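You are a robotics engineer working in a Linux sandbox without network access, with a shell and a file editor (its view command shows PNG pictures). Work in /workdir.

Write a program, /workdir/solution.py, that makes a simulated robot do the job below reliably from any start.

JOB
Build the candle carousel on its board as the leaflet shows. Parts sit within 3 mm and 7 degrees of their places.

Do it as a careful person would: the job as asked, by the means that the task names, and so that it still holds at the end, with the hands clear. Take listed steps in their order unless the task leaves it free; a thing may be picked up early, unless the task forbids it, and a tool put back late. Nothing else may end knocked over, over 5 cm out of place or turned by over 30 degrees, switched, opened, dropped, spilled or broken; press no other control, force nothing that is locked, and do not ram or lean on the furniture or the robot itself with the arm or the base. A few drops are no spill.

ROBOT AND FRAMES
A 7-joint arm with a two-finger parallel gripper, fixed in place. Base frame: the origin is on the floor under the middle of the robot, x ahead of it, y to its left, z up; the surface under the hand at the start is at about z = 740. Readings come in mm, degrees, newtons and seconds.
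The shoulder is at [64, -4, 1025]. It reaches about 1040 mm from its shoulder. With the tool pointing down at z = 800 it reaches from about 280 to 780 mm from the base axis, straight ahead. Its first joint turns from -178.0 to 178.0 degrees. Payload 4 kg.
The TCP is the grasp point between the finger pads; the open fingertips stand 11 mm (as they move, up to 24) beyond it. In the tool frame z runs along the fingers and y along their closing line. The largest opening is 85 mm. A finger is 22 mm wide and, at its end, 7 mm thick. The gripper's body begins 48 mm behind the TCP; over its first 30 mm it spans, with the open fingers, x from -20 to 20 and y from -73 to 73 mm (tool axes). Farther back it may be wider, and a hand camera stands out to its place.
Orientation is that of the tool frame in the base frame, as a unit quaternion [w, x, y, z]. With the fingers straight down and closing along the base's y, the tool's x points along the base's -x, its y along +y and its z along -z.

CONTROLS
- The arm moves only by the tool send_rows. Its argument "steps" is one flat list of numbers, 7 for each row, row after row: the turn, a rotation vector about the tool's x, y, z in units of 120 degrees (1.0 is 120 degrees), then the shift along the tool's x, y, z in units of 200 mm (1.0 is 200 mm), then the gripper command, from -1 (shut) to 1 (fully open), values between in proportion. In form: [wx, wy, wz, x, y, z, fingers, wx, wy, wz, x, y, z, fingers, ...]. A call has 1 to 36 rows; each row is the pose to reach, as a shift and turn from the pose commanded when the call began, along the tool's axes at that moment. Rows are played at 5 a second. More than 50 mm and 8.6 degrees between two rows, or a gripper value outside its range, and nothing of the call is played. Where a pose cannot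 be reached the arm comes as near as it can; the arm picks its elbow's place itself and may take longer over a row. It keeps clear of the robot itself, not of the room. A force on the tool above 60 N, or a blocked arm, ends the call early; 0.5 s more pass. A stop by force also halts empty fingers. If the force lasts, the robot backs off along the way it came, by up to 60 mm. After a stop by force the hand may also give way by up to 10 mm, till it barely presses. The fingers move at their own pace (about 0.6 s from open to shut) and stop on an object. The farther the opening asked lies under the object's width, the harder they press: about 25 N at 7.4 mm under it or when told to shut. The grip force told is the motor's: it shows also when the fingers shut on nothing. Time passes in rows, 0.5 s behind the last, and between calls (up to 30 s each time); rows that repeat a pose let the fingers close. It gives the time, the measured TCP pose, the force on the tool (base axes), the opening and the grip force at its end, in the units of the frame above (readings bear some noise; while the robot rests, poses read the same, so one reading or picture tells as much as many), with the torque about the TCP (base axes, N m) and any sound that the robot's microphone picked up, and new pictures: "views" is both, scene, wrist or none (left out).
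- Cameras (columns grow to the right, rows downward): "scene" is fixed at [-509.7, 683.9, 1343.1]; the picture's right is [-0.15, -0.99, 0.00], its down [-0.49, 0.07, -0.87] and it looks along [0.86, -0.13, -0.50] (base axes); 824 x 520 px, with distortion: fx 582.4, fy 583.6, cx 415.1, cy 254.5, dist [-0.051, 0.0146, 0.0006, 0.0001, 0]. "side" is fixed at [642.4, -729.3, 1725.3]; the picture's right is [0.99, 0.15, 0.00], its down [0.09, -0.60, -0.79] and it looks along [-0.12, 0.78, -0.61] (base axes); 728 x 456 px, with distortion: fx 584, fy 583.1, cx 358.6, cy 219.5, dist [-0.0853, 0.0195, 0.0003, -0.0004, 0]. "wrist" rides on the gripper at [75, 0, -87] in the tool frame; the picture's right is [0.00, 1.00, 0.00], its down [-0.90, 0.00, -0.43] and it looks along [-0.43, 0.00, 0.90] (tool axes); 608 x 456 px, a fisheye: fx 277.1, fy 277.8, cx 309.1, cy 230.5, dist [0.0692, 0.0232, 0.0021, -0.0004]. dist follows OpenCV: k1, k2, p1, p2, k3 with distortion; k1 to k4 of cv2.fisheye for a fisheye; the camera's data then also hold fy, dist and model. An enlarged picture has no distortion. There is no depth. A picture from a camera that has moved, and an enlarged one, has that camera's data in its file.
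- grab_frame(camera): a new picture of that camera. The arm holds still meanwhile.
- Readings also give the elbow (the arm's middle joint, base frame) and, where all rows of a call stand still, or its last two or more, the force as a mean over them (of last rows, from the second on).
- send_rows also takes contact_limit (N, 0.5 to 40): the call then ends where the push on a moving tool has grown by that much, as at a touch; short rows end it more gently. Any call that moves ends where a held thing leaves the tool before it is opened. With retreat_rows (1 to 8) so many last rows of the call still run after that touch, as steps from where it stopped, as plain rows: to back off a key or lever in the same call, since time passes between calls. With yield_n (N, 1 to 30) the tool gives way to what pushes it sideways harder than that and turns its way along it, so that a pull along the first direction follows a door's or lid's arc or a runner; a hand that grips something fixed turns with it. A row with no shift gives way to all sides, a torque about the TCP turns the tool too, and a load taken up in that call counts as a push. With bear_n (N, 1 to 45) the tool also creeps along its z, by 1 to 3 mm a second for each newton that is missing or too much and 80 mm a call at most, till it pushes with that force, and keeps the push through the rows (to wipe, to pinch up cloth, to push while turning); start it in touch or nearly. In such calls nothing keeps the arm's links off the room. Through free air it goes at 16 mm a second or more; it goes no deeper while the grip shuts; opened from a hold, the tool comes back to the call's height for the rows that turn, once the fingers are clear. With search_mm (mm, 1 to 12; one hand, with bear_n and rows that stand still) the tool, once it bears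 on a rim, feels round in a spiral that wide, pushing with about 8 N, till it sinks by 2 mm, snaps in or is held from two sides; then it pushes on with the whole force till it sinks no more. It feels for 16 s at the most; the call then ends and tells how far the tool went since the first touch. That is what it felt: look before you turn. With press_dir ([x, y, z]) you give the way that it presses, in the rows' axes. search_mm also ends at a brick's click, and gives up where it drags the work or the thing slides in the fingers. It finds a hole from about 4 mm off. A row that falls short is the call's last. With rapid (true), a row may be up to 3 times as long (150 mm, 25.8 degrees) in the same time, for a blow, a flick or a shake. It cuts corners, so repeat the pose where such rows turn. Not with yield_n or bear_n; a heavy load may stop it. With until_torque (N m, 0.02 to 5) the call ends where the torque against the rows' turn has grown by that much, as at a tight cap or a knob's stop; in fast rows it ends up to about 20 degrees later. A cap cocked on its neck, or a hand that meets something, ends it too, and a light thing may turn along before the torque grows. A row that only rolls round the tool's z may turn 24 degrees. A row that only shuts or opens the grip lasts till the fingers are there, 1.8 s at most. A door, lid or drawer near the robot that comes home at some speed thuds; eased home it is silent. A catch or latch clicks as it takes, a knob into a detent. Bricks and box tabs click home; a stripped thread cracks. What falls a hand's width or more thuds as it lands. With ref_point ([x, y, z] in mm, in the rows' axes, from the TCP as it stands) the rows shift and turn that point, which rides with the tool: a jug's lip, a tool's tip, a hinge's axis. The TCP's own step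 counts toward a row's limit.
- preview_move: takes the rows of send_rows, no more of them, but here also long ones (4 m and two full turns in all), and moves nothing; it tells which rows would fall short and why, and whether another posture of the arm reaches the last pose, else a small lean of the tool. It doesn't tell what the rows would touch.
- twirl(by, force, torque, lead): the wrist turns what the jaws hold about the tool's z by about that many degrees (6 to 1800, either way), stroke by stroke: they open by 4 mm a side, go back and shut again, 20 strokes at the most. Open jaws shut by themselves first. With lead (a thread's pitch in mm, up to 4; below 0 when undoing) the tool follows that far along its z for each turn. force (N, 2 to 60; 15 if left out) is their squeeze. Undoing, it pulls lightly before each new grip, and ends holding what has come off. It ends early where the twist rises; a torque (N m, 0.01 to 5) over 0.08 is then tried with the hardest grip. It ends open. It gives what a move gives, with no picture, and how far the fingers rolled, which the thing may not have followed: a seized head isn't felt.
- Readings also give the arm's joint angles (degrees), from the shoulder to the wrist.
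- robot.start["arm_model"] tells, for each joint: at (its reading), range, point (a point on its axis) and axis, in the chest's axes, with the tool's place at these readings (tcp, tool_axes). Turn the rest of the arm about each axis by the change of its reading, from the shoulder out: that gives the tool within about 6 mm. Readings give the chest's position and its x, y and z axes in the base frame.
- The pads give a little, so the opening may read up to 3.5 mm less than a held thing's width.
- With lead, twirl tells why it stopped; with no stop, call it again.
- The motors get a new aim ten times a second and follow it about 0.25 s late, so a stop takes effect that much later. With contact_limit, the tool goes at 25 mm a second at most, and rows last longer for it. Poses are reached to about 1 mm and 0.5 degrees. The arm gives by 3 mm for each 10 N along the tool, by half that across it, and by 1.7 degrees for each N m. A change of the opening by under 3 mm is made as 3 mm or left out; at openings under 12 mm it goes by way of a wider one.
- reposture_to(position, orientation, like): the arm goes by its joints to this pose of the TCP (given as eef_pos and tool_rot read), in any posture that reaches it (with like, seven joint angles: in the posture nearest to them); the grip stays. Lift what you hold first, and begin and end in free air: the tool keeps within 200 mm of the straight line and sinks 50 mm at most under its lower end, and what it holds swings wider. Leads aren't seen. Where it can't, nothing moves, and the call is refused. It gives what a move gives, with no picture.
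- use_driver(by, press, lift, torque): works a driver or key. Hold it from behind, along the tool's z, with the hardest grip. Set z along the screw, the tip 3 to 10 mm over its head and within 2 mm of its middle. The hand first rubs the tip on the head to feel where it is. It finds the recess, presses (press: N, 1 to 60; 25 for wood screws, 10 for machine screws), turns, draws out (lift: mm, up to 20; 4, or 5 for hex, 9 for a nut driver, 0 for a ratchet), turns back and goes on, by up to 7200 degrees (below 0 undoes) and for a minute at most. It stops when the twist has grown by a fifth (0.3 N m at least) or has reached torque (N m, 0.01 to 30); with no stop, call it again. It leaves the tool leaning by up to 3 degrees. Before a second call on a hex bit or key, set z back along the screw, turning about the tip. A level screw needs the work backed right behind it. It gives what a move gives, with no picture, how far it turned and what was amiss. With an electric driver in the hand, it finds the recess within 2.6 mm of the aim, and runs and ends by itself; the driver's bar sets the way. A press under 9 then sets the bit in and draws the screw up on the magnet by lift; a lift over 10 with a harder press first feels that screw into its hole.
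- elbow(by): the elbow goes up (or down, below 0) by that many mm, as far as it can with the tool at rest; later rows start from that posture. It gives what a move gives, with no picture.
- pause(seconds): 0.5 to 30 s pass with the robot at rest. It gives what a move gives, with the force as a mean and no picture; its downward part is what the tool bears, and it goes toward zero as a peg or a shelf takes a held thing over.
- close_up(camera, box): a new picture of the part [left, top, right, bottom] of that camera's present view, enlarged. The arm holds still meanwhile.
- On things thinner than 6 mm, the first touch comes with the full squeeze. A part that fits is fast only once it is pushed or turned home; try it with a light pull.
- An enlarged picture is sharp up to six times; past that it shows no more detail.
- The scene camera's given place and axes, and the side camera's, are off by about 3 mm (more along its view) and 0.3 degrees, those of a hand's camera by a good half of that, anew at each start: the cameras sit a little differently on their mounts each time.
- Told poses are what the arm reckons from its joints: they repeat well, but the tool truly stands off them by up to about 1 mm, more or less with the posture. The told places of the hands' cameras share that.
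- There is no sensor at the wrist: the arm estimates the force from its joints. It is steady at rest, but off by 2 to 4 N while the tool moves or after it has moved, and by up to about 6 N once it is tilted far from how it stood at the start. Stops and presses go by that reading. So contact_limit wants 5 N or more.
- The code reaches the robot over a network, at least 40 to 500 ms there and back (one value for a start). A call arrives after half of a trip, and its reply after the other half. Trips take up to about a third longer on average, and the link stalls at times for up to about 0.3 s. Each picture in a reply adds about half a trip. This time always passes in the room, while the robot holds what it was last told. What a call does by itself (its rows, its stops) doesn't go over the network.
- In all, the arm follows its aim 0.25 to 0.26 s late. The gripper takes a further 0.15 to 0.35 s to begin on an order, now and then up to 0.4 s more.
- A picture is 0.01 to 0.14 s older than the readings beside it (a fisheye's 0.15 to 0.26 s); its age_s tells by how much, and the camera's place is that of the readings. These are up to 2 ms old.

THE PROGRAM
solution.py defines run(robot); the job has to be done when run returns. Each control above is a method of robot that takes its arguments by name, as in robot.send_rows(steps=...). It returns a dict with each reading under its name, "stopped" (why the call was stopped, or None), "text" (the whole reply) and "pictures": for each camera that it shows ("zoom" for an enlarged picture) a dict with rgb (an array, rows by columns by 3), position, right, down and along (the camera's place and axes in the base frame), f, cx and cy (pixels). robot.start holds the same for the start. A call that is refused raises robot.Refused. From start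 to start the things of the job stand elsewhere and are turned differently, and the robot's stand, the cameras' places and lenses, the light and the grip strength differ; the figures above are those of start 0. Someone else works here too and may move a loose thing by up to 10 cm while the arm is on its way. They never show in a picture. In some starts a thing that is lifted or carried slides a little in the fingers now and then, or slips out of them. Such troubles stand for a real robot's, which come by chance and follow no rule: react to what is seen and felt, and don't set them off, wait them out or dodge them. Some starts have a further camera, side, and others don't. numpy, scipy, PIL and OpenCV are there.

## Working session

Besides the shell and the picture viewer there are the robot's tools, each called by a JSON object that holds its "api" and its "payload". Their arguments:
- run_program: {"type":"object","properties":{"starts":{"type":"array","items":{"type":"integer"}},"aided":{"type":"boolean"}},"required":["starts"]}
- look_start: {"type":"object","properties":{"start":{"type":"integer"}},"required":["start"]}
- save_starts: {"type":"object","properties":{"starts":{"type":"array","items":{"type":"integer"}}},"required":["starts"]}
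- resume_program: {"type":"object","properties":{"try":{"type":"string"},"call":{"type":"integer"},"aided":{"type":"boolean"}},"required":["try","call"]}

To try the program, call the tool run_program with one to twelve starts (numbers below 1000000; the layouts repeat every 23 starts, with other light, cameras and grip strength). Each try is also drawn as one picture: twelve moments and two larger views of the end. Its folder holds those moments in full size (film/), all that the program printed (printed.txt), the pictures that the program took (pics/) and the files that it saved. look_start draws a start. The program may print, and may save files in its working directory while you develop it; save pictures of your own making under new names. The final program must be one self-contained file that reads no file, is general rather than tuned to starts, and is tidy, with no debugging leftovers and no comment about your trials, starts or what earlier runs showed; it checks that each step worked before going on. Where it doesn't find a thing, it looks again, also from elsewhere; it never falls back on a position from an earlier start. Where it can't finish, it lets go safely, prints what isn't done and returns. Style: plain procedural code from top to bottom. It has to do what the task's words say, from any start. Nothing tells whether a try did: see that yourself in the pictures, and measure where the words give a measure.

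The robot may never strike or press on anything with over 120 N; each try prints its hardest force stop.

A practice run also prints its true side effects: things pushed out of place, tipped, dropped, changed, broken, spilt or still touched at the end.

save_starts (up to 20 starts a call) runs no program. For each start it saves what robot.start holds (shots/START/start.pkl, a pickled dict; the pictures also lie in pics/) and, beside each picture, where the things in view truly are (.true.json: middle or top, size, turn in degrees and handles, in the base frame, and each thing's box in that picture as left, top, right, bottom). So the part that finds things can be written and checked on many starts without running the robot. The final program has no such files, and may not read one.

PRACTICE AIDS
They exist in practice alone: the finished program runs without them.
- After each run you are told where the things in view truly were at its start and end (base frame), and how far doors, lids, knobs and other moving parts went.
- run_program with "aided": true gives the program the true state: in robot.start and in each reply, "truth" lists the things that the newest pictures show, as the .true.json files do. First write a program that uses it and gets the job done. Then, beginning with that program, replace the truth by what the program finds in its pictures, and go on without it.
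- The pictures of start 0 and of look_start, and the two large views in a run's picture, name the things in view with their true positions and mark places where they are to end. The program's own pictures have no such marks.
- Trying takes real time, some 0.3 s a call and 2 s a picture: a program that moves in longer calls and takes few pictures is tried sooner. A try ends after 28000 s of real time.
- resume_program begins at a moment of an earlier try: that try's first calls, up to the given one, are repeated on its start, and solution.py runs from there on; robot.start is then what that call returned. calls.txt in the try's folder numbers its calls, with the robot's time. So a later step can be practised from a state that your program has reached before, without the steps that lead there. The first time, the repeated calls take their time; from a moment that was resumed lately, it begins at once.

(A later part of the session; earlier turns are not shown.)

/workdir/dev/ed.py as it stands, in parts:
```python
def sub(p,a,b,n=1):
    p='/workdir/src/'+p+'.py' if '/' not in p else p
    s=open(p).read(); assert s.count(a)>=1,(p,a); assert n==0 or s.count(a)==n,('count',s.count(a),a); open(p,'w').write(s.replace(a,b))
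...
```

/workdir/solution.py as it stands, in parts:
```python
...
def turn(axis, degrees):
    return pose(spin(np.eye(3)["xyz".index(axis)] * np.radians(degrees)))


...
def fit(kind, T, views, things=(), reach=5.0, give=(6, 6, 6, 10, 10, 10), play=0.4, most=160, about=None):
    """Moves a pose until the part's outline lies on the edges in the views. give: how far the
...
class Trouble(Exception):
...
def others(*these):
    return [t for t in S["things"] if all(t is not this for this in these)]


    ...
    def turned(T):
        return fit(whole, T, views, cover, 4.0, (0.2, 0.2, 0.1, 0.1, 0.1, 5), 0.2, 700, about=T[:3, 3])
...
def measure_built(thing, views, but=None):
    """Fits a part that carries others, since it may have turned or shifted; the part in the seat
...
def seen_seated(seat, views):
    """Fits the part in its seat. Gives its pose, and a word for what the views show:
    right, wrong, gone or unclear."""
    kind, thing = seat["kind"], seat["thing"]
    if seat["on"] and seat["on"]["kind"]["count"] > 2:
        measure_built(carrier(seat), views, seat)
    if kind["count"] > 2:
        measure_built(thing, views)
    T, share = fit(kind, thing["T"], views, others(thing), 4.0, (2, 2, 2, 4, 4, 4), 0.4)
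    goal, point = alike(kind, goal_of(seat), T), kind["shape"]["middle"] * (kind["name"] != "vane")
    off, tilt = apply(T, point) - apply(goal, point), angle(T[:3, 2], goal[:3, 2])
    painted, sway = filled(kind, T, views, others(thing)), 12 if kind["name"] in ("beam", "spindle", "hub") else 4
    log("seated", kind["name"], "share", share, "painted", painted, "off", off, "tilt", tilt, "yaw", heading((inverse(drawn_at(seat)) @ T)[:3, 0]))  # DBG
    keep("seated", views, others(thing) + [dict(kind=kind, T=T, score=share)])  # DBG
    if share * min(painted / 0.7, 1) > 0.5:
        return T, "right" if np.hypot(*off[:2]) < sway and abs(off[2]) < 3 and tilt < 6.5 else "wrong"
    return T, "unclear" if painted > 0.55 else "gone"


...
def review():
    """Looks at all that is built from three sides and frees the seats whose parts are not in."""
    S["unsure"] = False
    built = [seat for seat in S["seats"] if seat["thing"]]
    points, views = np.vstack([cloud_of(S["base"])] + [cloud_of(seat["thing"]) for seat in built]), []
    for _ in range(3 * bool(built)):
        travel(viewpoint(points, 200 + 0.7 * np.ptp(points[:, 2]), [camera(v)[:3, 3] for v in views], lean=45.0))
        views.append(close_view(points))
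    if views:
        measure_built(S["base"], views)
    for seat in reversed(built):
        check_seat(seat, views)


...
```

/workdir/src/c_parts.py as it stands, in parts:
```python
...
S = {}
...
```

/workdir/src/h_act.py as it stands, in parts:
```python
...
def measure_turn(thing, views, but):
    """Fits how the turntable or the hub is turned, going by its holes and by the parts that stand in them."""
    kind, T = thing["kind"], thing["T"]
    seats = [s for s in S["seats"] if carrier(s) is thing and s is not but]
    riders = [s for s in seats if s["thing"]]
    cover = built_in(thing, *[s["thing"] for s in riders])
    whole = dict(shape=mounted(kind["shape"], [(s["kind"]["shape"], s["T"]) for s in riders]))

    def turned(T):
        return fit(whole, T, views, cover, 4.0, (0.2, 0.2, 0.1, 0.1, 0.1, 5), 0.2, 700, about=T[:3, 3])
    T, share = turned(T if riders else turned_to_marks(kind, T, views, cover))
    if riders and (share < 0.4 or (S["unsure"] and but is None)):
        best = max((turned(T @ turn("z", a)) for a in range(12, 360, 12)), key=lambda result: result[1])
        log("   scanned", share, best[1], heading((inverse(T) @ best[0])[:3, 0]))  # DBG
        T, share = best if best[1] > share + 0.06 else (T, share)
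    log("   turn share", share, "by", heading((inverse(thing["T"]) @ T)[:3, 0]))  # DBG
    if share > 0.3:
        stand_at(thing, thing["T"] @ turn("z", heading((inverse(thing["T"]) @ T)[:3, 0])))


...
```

```bash
cd /workdir && cat src/g_look.py dev/dbg.py dev/lg build.py
```

```text
# ---------------------------------------------------------------- looking

def wide_view(reply=None):
    reply = reply or S["robot"].grab_frame(camera="wrist")
    return make_view(reply["pictures"]["wrist"], S["tool"], S["reading"]["opening"])


def close_view(points, margin=10):
    """An enlarged picture of the part of the hand camera's view that holds the points."""
    pixels = project(dict(S["lens"], told=S["tool"] @ S["eye"]), points)
    size = S["lens"]["size"]
    low, high = np.clip(pixels.min(0), 0, size), np.clip(pixels.max(0), 0, size)
    half = int(np.clip((high - low).max() * 0.54 + margin, 45, 200))
    middle = np.clip((low + high) / 2, half + 1, size - half - 1).astype(int)
    reply = S["robot"].close_up(camera="wrist", box=[int(v) for v in (*(middle - half), *(middle + half))])
    return make_view(reply["pictures"]["zoom"], S["tool"], S["reading"]["opening"])


def around(point, radius):
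    return lambda points: np.linalg.norm((points - point)[:, :2], axis=1) < radius


def on_table(points):
    x, y, _ = on_board(points).T
    return (np.abs(x - 20) < 500) & (y > -215) & (y < 340)


def sight_base(view):
    """A rough pose of the base, from a view with the hand above the table."""
    level = S["table"] - TABLE_TOP + BOARD_TOP
    found = detect(S["kinds"]["base"], [view], [], around(S["tool"][:3, 3], 420), level, lambda points: level - 30)
    return found[0]["T"] if found and found[0]["score"] > 0.6 else None


def align_readings(views):
    """Finds the camera's told place on the tool, and by how much the tool's readings stand off the camera's."""
    A = np.vstack([np.c_[v["tool"][:3, :3], np.eye(3, 2)] for v in views])
    x = np.linalg.lstsq(A, np.concatenate([v["told"][:3, 3] - v["tool"][:3, 3] for v in views]), rcond=None)[0]
    turns = Rotation.from_matrix([v["tool"][:3, :3].T @ v["told"][:3, :3] for v in views])
    S["eye"], S["offset"] = pose(turns.mean().as_matrix(), x[:3]), np.r_[x[3:], 0]
    S["aim"], S["tool"] = moved(S["aim"], S["offset"]), moved(S["tool"], S["offset"])
    log("eye", x)  # DBG


def find_base():
    """Finds the base, and with it the board and the true place of the hand camera."""
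    home, kind = S["aim"], S["kinds"]["base"]
    T = sight_base(S["lens"])
    for swivel, roll in ((0, 150), (-25, 0), (25, 0), (-50, 0), (50, 0)):
        if T is None:
            tool = turn("z", swivel) @ home @ turn("z", roll)
            play(paced(sweep(S["aim"], tool), 45) + [tool] * 2)
            T = sight_base(wide_view())
    if T is None:
        raise Trouble("the base was not found")
    top = np.r_[T[:2, 3], S["table"] - TABLE_TOP]
    outward, views = heading(top - S["arm"]["shoulder"]), []
    for roll, tilt in ((150, 0), (90, 20), (0, 0), (-90, 20)):
        tool = shift(*top) @ turn("z", outward + roll) @ turn("y", -tilt) @ turn("x", 180) @ shift(-15, 0, -185)
        play(paced(sweep(S["aim"], tool), 45) + [tool] * 3)
        views.append(close_view(apply(T, kind["shape"]["corners"]), 14))
    align_readings(views + [S["lens"]])
    T = fit(kind, shift(*top) @ turn("z", heading(T[:3, 0])), views, (), 9, (9, 9, 9, 0.1, 0.1, 5), 1.0)[0]
    T = turned_to_marks(kind, T, views)
    base = dict(kind=kind, T=T if T[:3, 1] @ (top - S["arm"]["shoulder"]) > 0 else T @ turn("z", 180), seat=None)
    share = calibrate(base, views)
    log("base", base["T"][:3, 3], heading(base["T"][:3, 0]), share, S["mount"][:3, 3], np.degrees(rotvec(S["mount"][:3, :3])))  # DBG
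    keep("base", views, [base])  # DBG
    if share < 0.3:
        raise Trouble("the base could not be measured")
    S["base"], S["board"], S["things"] = base, base["T"], [base, dict(kind=S["kinds"]["racks"], T=base["T"], seat=None)]
    board = apply(base["T"], np.vstack([circle(r, BOARD_TOP) for r in (112, 125)]))
    pixels = [project(v, board[in_sight(v, board)]).astype(int) for v in views]
    grey = np.median(np.vstack([v["levels"][0][p[:, 1], p[:, 0]] for v, p in zip(views, pixels)]), axis=0)
    S["grey"] = np.float32(180 * np.clip(grey / grey.mean(), 0.92, 1.08))


def find_leaflet(views):
    """Points on the leaflet, which leans away from its lower edge on the table behind the board."""
    grid = np.stack(np.meshgrid(np.arange(-650, 450, 5.0), np.arange(175, 400, 5.0), [TABLE_TOP]), -1)[:, :, 0]
    points = apply(S["board"], grid.reshape(-1, 3))
    votes = np.zeros(len(points))
    for view in views:
        seen = np.flatnonzero(in_sight(view, points))
        seen = seen[~behind_things(view, points[seen], loose())]
        paper = read_map(view, METAL, project(view, points[seen])) * read_map(view, WHITE, project(view, points[seen]))
        votes[seen] += np.where(paper > 0.35, 1, -read_map(view, BLUE, project(view, points[seen])))
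    paper = cv2.morphologyEx(np.uint8(votes > 0).reshape(grid.shape[:2]), cv2.MORPH_CLOSE, np.ones((7, 7)))
    paper = cv2.morphologyEx(paper, cv2.MORPH_OPEN, np.ones((6, 12)))
    edge = grid[paper.argmax(0), np.arange(paper.shape[1])][paper.any(0)]
    return apply(S["board"], (edge[:, None] + np.outer(np.arange(0, 285, 6), [0, 0.42, 1])).reshape(-1, 3))


def in_racks(kind):
    """Poses at which a part may stand in its rack."""
    B = S["board"]
    return {"post": [B @ shift(x, 116, -9) for x in (170, 235, 300)],
            "vane": [B @ shift(-125.7 - 46 * k, 35, -1.5) @ turn("z", 90) @ turn("y", 2) for k in range(6)]}.get(kind["name"], [])


def lacking(kind):
    return kind["number"] - sum(t["kind"] is kind for t in S["things"])


def add_found(kind, views, allowed, any_way, guesses=(), least=0.55, level=BOARD_TOP):
    """Looks in the views for parts of a kind that are not known yet."""
    if lacking(kind):
        found = detect(kind, views, S["things"], allowed, S["board"][2, 3] + level, ground, guesses, any_way)
        found = [t for t in found if t["score"] > least]
        log("found", kind["name"], any_way, [(on_board(middle_of(t)).round(), round(t["score"], 2)) for t in found])  # DBG
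        S["things"] += found[:lacking(kind)]


def survey():
    """Looks over the whole work place, from other places than the last time, and lists the loose parts."""
    B, views, rows = S["board"], [], ((-90, 150), (-135, 200), (-40, 110))[S["surveys"] % 3]
    S["surveys"] += 1
    S["things"] = [t for t in others(*[t for t in loose() if t["score"] < 0.7])]
    places = [(x, rows[0]) for x in (390, 210, 30, -150, -330)] + [(x, rows[1]) for x in (-330, -150, 30, 210, 390)]
    for x, y in places + [(280, rows[1] + 90)]:
        point = apply(B, [x, y, BOARD_TOP])
        try:
            travel(viewpoint(point[None], 330, lean=17.0 * (y > 0), least=B[2, 3] + 175), views="wrist")
            views.append(wide_view(S["reading"]))
        except Trouble as trouble:
            print("No view of one part of the table:", trouble)
    kinds = [k for k in S["kinds"].values() if "holds" in k]
    for kind in kinds:
        add_found(kind, views, on_table, False, in_racks(kind), 0.66)
    for kind in kinds:
        add_found(kind, views, on_table, True, least=0.45)
    S["room"] = find_leaflet(views)
    keep("survey", views, S["things"])  # DBG


def search_near(kind, point):
    """Looks for a missing part round the place where it was last, also on top of what is built."""
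    point, views = np.r_[point[:2], ground(point)], []
    for _ in range(3):
        travel(viewpoint(point[None], 290, [camera(v)[:3, 3] for v in views], lean=25.0), views="wrist")
        views.append(wide_view(S["reading"]))
    keep_track(views)
    add_found(kind, views, around(point, 300), True)
    tops = [on_board(cloud_of(t))[:, 2].max() for t in S["things"] if t["seat"] and t["kind"]["name"] in ("tealight", "beam", "vane")]
    for level in np.unique(np.round(np.divide(tops, 30)) * 30):
        add_found(kind, views, around(S["board"][:3, 3], 130), True, level=level)
    keep("search", views, S["things"])  # DBG
    if lacking(kind):
        survey()


def lose(thing):
    """Strikes a part off the list and notes where to look for it."""
    S["things"] = others(thing)
    S["lost"].append((thing["kind"], middle_of(thing)))


def keep_track(views):
    """Follows the loose parts that the views show in other places than before."""
    for thing in loose():
        near, known = best_views(views, middle_of(thing)), S["things"]
        if near and filled(thing["kind"], thing["T"], near, others(thing)) < 0.3:
            S["things"] = others(thing)
            add_found(thing["kind"], views, around(middle_of(thing), 160), True, [thing["T"]], 0.66)
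            log("not in its place", thing["kind"]["name"], on_board(middle_of(thing)), len(S["things"]) - len(known))  # DBG
            if len(S["things"]) < len(known):
                S["things"] = known


def rivals(thing, views):
    """Poses that a part's pose is easily mistaken for."""
    kind, T = thing["kind"], thing["T"]
    if kind["name"] == "tealight":
        top = apply(T, [0, 0, 18])
        sights = [unit(camera(v)[:3, 3] - top) for v in views]
        ups = [2 * (T[:3, 2] @ d) * d - T[:3, 2] for d in sights] + [UP]
        return [pose(swing(UP, up), top - 18 * up) for up in ups]
    about = shift(*kind["shape"]["middle"])
    turns = {"vane": [turn("x", a) for a in range(40, 360, 40)], "post": [turn("x", 180)]}.get(kind["name"], [])
    return [T @ about @ R @ inverse(about) for R in turns]


def inspect(thing):
    """Measures a loose part from two sides. Gives the close views; raises where it is not there."""
    kind, points = thing["kind"], cloud_of(thing)
    close, wide = [], []
    for count in range(3):
        eyes = [camera(v)[:3, 3] for v in close]
        travel(viewpoint(points, 160 + kind["shape"]["radius"], eyes, thing, 17.0), views="wrist")
        wide.append(wide_view(S["reading"]))
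        close.append(close_view(points, 22))
        if count == 0:
            continue
        best = judged(kind, thing["T"], close, others(thing), 8.0)
        for T in rivals(best if best["score"] > 0.3 else thing, close) if best["score"] < 0.85 else []:
            best = max(best, judged(kind, T, close, others(thing), 8.0), key=lambda t: t["score"])
        best["T"], share = fit(kind, best["T"], close, others(thing), 2.0)
        log("inspect", kind["name"], on_board(middle_of(best)), "tilt", angle(best["T"][:3, 2], UP), "score", best["score"], share, "moved", gap(kind, thing["T"], best["T"]))  # DBG
        keep("inspect", close, others(thing) + [best])  # DBG
        if best["score"] > 0.72 or best["score"] < 0.3:
            break
    if best["score"] > 0.55:
        thing.update(T=best["T"], score=best["score"])
        known, S["held"] = S["held"], thing
        keep_track(wide)
        S["held"] = known
        return close
    lose(thing)
    keep_track(wide)
    add_found(kind, wide, around(middle_of(thing), 160), True)
    keep("lost", wide, S["things"])  # DBG
    raise Trouble(f"the {kind['name']} is not where it was seen")


def hand_empty():
    return S["reading"]["opening"] < 2.0 or S["reading"]["grasp_force"] < 2.0


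def check_hold():
    if hand_empty():
        raise Trouble(f"the {S['held']['kind']['name']} has slipped out of the fingers")


def measure_held():
    """Measures how the part sits in the fingers, where it may have slid down or turned between the
    pads. False where that can't be made out."""
    check_hold()
    kind = S["held"]["kind"]
    view = close_view(apply(S["tool"] @ S["grip"], kind["cloud"]), 14)
    if "squeeze" in kind:
        edges = kind["shape"]["edges"].copy()
        edges[:, 1] *= min(1.0, (S["reading"]["opening"] + 0.2) / S["hold"])
        kind = dict(kind, shape=dict(kind["shape"], edges=edges))
    level = turn("y", np.degrees(np.arctan2(S["tool"][2, 0], -S["tool"][2, 2])))
    own = dict(view, told=level @ S["eye"], tool=level)
    pads = shift(0, 0, tip_reach(S["hold"]) - 6)
    slides = [shift(x, 0, z) @ level for x, z in ((0, 0), (0, 0), (0, 6), (5, 2), (-5, 2), (0, 12))]
    slides += [level @ pads @ turn("y", a) @ inverse(pads) for a in (-10, 10, -22, 22, -40, 40)]
    best = (0.0, S["grip"])
    for k, slide in enumerate(slides):
        swings = 1.5 if kind["shape"]["radius"] > 50 else 0.3
        reach, give = (4.0, (0.6, 1, 2.5, 1, 3, 1)) if k else (3.0, (0.15, 1, 1.5, swings, swings, swings))
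        T, share = fit(kind, slide @ S["grip"], [own], (), reach, give, 0.05, about=(level @ pads)[:3, 3])
        T, share = fit(kind, T, [own], (), 1.0, (0.4, 0.4, 0.8, 1, 1.5, 1), 0.05, about=(level @ pads)[:3, 3])
        score = share * min(filled(kind, T, [own]) / 0.7, 1) - 0.08 * (k > 0)
        best = max(best, (score, inverse(level) @ T, k), key=lambda b: b[0])
        if best[0] > 0.72:
            break
    log("held", kind["name"], "score", best[0], best[2:], "tip moved", best[1][:3, 3] - S["grip"][:3, 3], np.degrees(rotvec(best[1][:3, :3] @ S["grip"][:3, :3].T)))  # DBG
    keep("held", [view], [dict(kind=kind, T=view["told"] @ inverse(S["eye"]) @ best[1], score=best[0])])  # DBG
    if best[0] > 0.4:
        S["grip"] = best[1]
    return best[0] > 0.4
import time, pickle, os  # DBG
QUIET = ('time','eef_pos','tool_rot','wrist_force','mean force','moment','opening','grasp_force','joint angles','elbow','chest position','chest axes',"joints allow a turn about the tool's z of")  # DBG
np.set_printoptions(suppress=True, precision=2, linewidth=250)  # DBG
LOG = []  # DBG
def log(*a):  # DBG
    if not LOG: LOG.append(open('log.txt', 'w'))  # DBG
    print(*[round(float(x), 2) if isinstance(x, (float, np.floating)) else tuple(round(float(y), 2) for y in x) if isinstance(x, tuple) else x for x in a], file=LOG[0], flush=True)  # DBG
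KEPT = [0]  # DBG
def keep(tag, views, things):  # DBG
    os.makedirs('keep', exist_ok=True); KEPT[0] += 1  # DBG
    vs = [dict({k: v[k] for k in ('told','tool','opening','f','centre','size','bend')}, jpg=cv2.imencode('.jpg', v['levels'][0], [1, 96, cv2.IMWRITE_JPEG_SAMPLING_FACTOR, cv2.IMWRITE_JPEG_SAMPLING_FACTOR_444])[1]) for v in views]  # DBG
    ts = [dict(name=t['kind']['name'], T=t['T'], score=t.get('score', 1), seated=t.get('seat') is not None) for t in things]  # DBG
    pickle.dump(dict(tag=tag, views=vs, things=ts, mount=S['mount'], grey=S['grey'], base=S.get('board'), room=S['room'][::3], grip=S.get('grip'), arm=S['arm'], eye=S['eye'], aim=S['aim']), open(f'keep/{KEPT[0]:03d}_{tag}.pkl', 'wb'))  # DBG
    log('   kept', KEPT[0], tag)  # DBG
MOST_TROUBLES = 5  # DBG
#!/bin/bash
# lg RUN [pattern]: filtered log with kept indices joined on
awk '/^   kept/{printf " #%s", $2; next} /^reading|aim error|^   try|^travel|^found|lined up/{next} {printf "\n%s", $0}' /workdir/runs/$1/log.txt | sed 's/  */ /g; s/\[ /[/g' | cut -c1-190
import glob,sys
src=''.join(open(f).read() for f in sorted(glob.glob('/workdir/src/*.py')))
if 'final' in sys.argv: src=''.join(l for l in src.splitlines(True) if not l.rstrip().endswith('# DBG'))
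else: src+='\n\n'+open('/workdir/dev/dbg.py').read()
open(sys.argv[2] if len(sys.argv)>2 else '/workdir/solution.py','w').write(src); compile(src,'s','exec'); print(len(src.splitlines()),'lines')
```

```bash
cd /workdir && cat dev/ed.py && cat src/c_parts.py && python - <<'E'
exec(open('dev/ed.py').read())
sub('h_act','''    if riders and (share < 0.4 or (S["unsure"] and but is None)):
        best = max((turned(T @ turn("z", a)) for a in range(12, 360, 12)), key=lambda result: result[1])
''','''    if riders and (share < 0.4 or (len(views) > 2 and but is None)):
        span = 180 if len(views) > 1 else 24
        best = max((turned(T @ turn("z", a)) for a in range(-span, span + 1, 12)), key=lambda result: result[1])
''')
sub('h_act','''    if kind["count"] > 2:
        measure_built(thing, views)
    T, share = fit(kind, thing["T"], views, others(thing), 4.0''','''    if kind["count"] > 2:
        measure_built(thing, views, seat)
    T, share = fit(kind, thing["T"], views, others(thing), 4.0''')
sub('h_act','''    if views:
        measure_built(S["base"], views)
''','''    for thing in [S["base"]] * bool(built) + [seat["thing"] for seat in built if seat["kind"]["count"] > 2]:
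        measure_built(thing, views)
''')
E
sed -i 's/MOST_TROUBLES = 5/MOST_TROUBLES = 8/' dev/dbg.py; python build.py; python -m pyflakes solution.py 2>&1 | head
```

```text
def sub(p,a,b,n=1):
    p='/workdir/src/'+p+'.py' if '/' not in p else p
    s=open(p).read(); assert s.count(a)>=1,(p,a); assert n==0 or s.count(a)==n,('count',s.count(a),a); open(p,'w').write(s.replace(a,b))
def redo(p,name,text):
    import re
    p='/workdir/src/'+p+'.py'; s=open(p).read()
    m=re.search(r'^def '+name+r'\(.*?(?=^\S|\Z)',s,re.S|re.M); m=re.search(r'^def '+name+r'\(.*?(?=\n\n\n|\n\Z)',s,re.S|re.M); assert m,name
    open(p,'w').write(s[:m.start()]+text.strip('\n')+s[m.end():])


# ---------------------------------------------------------------- the kit and the hand

RED, GREEN, WOOD, BROWN, TEAL, BLUE, METAL, WHITE, HOLE = range(9)
PAINTS = np.array([  # hue from, to, fading over; least saturation; least chroma
    [-6, 7, 4, 0.45, 0.08], [100, 162, 12, 0.30, 0.05], [31, 53, 5, 0.15, 0.22], [9, 26, 6, 0.13, 0.06],
    [170, 197, 8, 0.18, 0.08], [203, 222, 6, 0.12, 0.05]] + 3 * [[0, 0, 1, 1, 1]], np.float32)
BOARD = (380.0, 164.0)
BOARD_TOP, TABLE_TOP = -18.0, -30.0
RACKS = [(150, 320, 101, 131, 4), (150, 320, 19, 45, -6), (278, 328, -97, -47, -2), (-372, -105, 24, 46, -2),
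         (95, 104, -13, 13, -8), (-104, -95, -13, 13, -8), (-13, 13, 95, 104, -8), (-13, 13, -104, -95, -8)]
X_AXIS, Y_AXIS = np.eye(3)[:2]
S = {}


def hole(radius, z, x=0.0, y=0.0, side=1):
    return HOLE, circle(radius, z, x, y), side * UP


def tip_reach(width):
    """How far the fingertips stand beyond the TCP at this opening."""
    return np.sqrt(57.15 ** 2 - (width / 2 - 4.9) ** 2) - 32.5


def hand_boxes(width):
    """Boxes (x, y, z ranges) round the half of the hand on the tool's +y; the camera comes last."""
    h, t = width / 2, tip_reach(width)
    return np.array([
        (-11, 11, h, h + 7, t - 38, t), (-7.5, 7.5, h, h + 13.5, t - 38, t - 5),
        (-15, 15, h, h + 17, t - 58, t - 37), (-15, 15, h + 10, h + 32, t - 62, t - 43),
        (-20, 20, h, 52 + 0.27 * width, -50, t - 50), (-20, 20, 0, 62 + 0.15 * width, -100, -48),
        (-39, 39, 0, 43, -170, -98), (-48, 48, 0, 48, -350, -170), (-55, -29, 0, 18, -121, -82),
        (35, 79, 0, 46, -168, -134), (38, 98, 0, 18, -125, -82)], float)


def resting_turns(kind):
    """Rotations in which the part lies steady on a flat top."""
    corners = kind["shape"]["corners"] - kind["weight"]
    found = [UP] if kind["name"] == "tree" else []
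    for up in -unit(np.unique(ConvexHull(corners).equations[:, :3].round(4), axis=0)):
        near = circle(0.1, 1, count=24) @ swing(UP, up).T
        if kind["round"]:
            up = np.array([np.hypot(up[0], up[1]), 0, up[2]])
            near = np.array([turn("y", a)[:3, :3] @ up for a in (-5, 5)])
        heights = -(unit(np.vstack([up, near])) @ corners.T).min(1)
        if heights.argmin() == 0 and all(angle(up, twin[:3, :3] @ other) > 12 for other in found for twin in kind["twins"]):
            found.append(up)
    return [pose(swing(up, UP)) for up in found]


def patch(width, axis, x=(0, 0), y=(0, 0), z=(0, 0), cost=0.0):
    """A place to grip: the points where the pads touch, seen along the closing axis."""
    points = np.stack(np.meshgrid(*[np.linspace(a, b, int(b - a) + 1) for a, b in (x, y, z)]), -1)
    return dict(width=width, axis=axis, points=points.reshape(-1, 3), cost=cost)


def describe(name, paint, pieces, marks=(), twins=1, weight=(0, 0, 0), **more):
    """twins: in how many turns about its z the part looks the same; 0 for any."""
    kind = dict(name=name, paint=paint, shape=make_shape(pieces, marks), round=twins not in (1, 2), count=twins,
                twins=[turn("z", 360 * k / max(twins, 1)) for k in range(max(twins, 1))],
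                weight=np.array(weight, float), outlines={}, turns={}, **more)
    cloud = kind["shape"]["cloud"]
    kind["cloud"] = cloud[thinned(cloud, 3.0)]
    if name == "beam":
        kind["twins"] += [T @ shift(0, 0, 11) @ turn("x", 180) for T in kind["twins"]]
    kind["rests"] = resting_turns(kind) if "holds" in more else [np.eye(4)]
    S["kinds"][name] = kind
    return kind


def describe_kit():
    """Shapes of the parts. number: how many the kit has. sink: how deep a part goes into its seat.
    ups: which way is up in the part as it commonly lies. squeeze: how far the fingers may shut on
    a soft part. The base's origin is the middle of its top."""
    S["kinds"] = {}
    corner = 94.8 / np.cos(np.pi / 8)
    octagon = [(corner * np.cos(a), corner * np.sin(a)) for a in np.radians(22.5 + 45 * np.arange(8))]
    describe("base", BROWN, [(BROWN, prism(octagon, -18, 0))],
             [hole(8.35, -1), hole(5.2, -1, 66), hole(5.2, -1, -66)]
             + [(METAL, circle(19.6, -1, x, y), UP) for x in (-50, 50) for y in (-50, 50)], 2, ups=[UP])
    describe("racks", TEAL, [(TEAL, block(*r[:4], BOARD_TOP, r[4])) for r in RACKS])

    slot = np.array([(16, -2.55, 14.2), (26, -2.55, 14.2), (26, 2.55, 14.2), (16, 2.55, 14.2)])
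    describe("hub", RED, [(RED, lathe((29.7, 0), (29.7, 16))), (RED, lathe((9, 16), (9, 35.5), (3.2, 39))),
                          (RED, lathe((3.2, 39), (5.7, 45), (0.8, 52)))],
             [(HOLE, apply(turn("z", a), slot), UP) for a in range(0, 360, 60)], 6, (0, 0, 10),
             holds=[patch(18, Y_AXIS, z=(19, 35.5)), patch(59.4, Y_AXIS, z=(1, 15), cost=1.5)],
             number=1, sink=26, ups=[UP])
    describe("post", RED, [(WOOD, lathe((4.2, 0), (5, 1), (5, 13))), (RED, lathe((8.9, 13), (8.9, 21.5), (7.2, 25))),
                           (RED, lathe((7.2, 25), (7.9, 30), (7.9, 111), (7.2, 116))),
                           (RED, lathe((7.2, 116), (8.9, 119.5), (8.9, 128))),
                           (WOOD, lathe((4, 128), (4, 140.8), (3.2, 142)))], twins=0, weight=(0, 0, 70),
             holds=[patch(17.8, Y_AXIS, z=(119.5, 128)), patch(15.8, Y_AXIS, z=(80, 102), cost=0.3)],
             number=2, sink=13, ups=[X_AXIS])
    skin = describe("tealight", RED, [(METAL, lathe((18.9, 0), (18.9, 18)))], [(RED, circle(18.2, 17.9), UP)],
                    0, (0, 0, 9), holds=[patch(37.8, Y_AXIS, z=(0, 18))], number=4, sink=6, ups=[UP],
                    squeeze=2.5)["shape"]["skin"]
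    skin[skin[:, 5] > 0.9, 6] = RED
    describe("tree", GREEN, [(WOOD, lathe((2.2, 0), (3, 0.8), (3, 8))), (WOOD, lathe((7, 8), (7, 16))),
                             (GREEN, lathe((13.35, 16), (13.35, 21.2), (7.5, 33.7))),
                             (GREEN, lathe((11.3, 33.7), (11.3, 39.3), (5.2, 51.4))),
                             (GREEN, lathe((8.8, 51.4), (8.8, 58.1), (0.7, 74)))], twins=0, weight=(0, 0, 34),
             holds=[patch(22.6, Y_AXIS, z=(33.7, 39.3)), patch(26.7, Y_AXIS, z=(16, 21.2), cost=0.3),
                    patch(17.6, Y_AXIS, z=(51.4, 58.1), cost=1.0)],
             number=3, sink=8, ups=[UP, X_AXIS])
    describe("turntable", WHITE, [(WOOD, lathe((7, 0), (8, 1), (8, 14.6))), (WHITE, lathe((45.7, 14.6), (45.7, 25))),
                                  (WHITE, lathe((10, 25), (10, 47)))],
             [hole(3.2, 24.1, *(turn("z", a)[:2, 0] * 30.8)) for a in (0, 120, 240)]
             + [hole(3.1, 45.2), (WHITE, circle(45.7, 25), UP)], 3, (0, 0, 20),
             holds=[patch(20, Y_AXIS, z=(28, 46)), patch(16, Y_AXIS, z=(1, 12), cost=1.5),
                    patch(10.4, UP, x=(30, 44), y=(-7, 7), z=(19.8, 19.8), cost=2.5)],
             number=1, sink=10, ups=[UP])
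    outline = [(a * x, b * y) for a in (1, -1) for b in (1, -1) for x, y in ((81.7, 6), (75.7, 12))]
    describe("beam", BROWN, [(BROWN, prism(outline, 0, 11))],
             [hole(r, 5.5 + side * z, x, side=side) for side in (1, -1)
              for r, z, x in ((4.5, 4, 66), (4.5, 4, -66), (3.35, 4.5, 0))], 2, (0, 0, 5.5),
             holds=[patch(24, Y_AXIS, x=(x - 9, x + 9), z=(1, 10), cost=abs(x) / 40) for x in (0, -20, 20, -40, 40)]
             + [patch(11, UP, x=(-9, 9), y=(-11, 11), z=(5.5, 5.5), cost=1.5)], number=1, sink=14, ups=[UP])
    describe("spindle", WOOD, [(WOOD, lathe((1.25, 0), (2.75, 3), (2.75, 120))),
                               (WOOD, lathe((5, 120), (7.5, 124), (7.5, 138))),
                               (WOOD, lathe((7.5, 138), (19, 144), (19, 148))),
                               (WOOD, lathe((4, 148), (4, 172.5), (3.1, 174)))], twins=0, weight=(0, 0, 95),
             holds=[patch(8, Y_AXIS, z=(153, 172))]
             + [patch(5.5, Y_AXIS, z=(z - 10, z + 10), cost=(130 - z) / 60) for z in (100, 75, 50, 25)],
             number=1, sink=109, ups=[X_AXIS])
    half = [(22, 5.55), (89.5, 19.8), (93, 19.3), (96.7, 16.4), (100.5, 8.1), (102.2, 0)]
    blade = apply(shift(0, 0, 5.9) @ turn("x", 30), prism(half + [(x, -y) for x, y in half[:-1]], -0.9, 0.9))
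    peg = np.vstack([block(-4.5, 4.5, -2.3, 2.3, -13, 0), block(-3.8, 3.8, -1.6, 1.6, -14, -13)])
    describe("vane", WOOD, [(WOOD, block(-5, 28, -4.9, 4.9, 0, 12)), (WOOD, peg), (WOOD, blade)], weight=(38, 0, 5),
             holds=[patch(9.8, Y_AXIS, x=(-1, 17), z=(1, 11)), patch(12, UP, x=(10, 27), y=(-4, 4), z=(6, 6), cost=0.5)],
             number=6, sink=14, ups=[(0.1, -0.97, 0.2), (-0.13, -0.64, 0.76), (0, 0.52, 0.85)])
2079 lines
python3.13: No module named pyflakes
```

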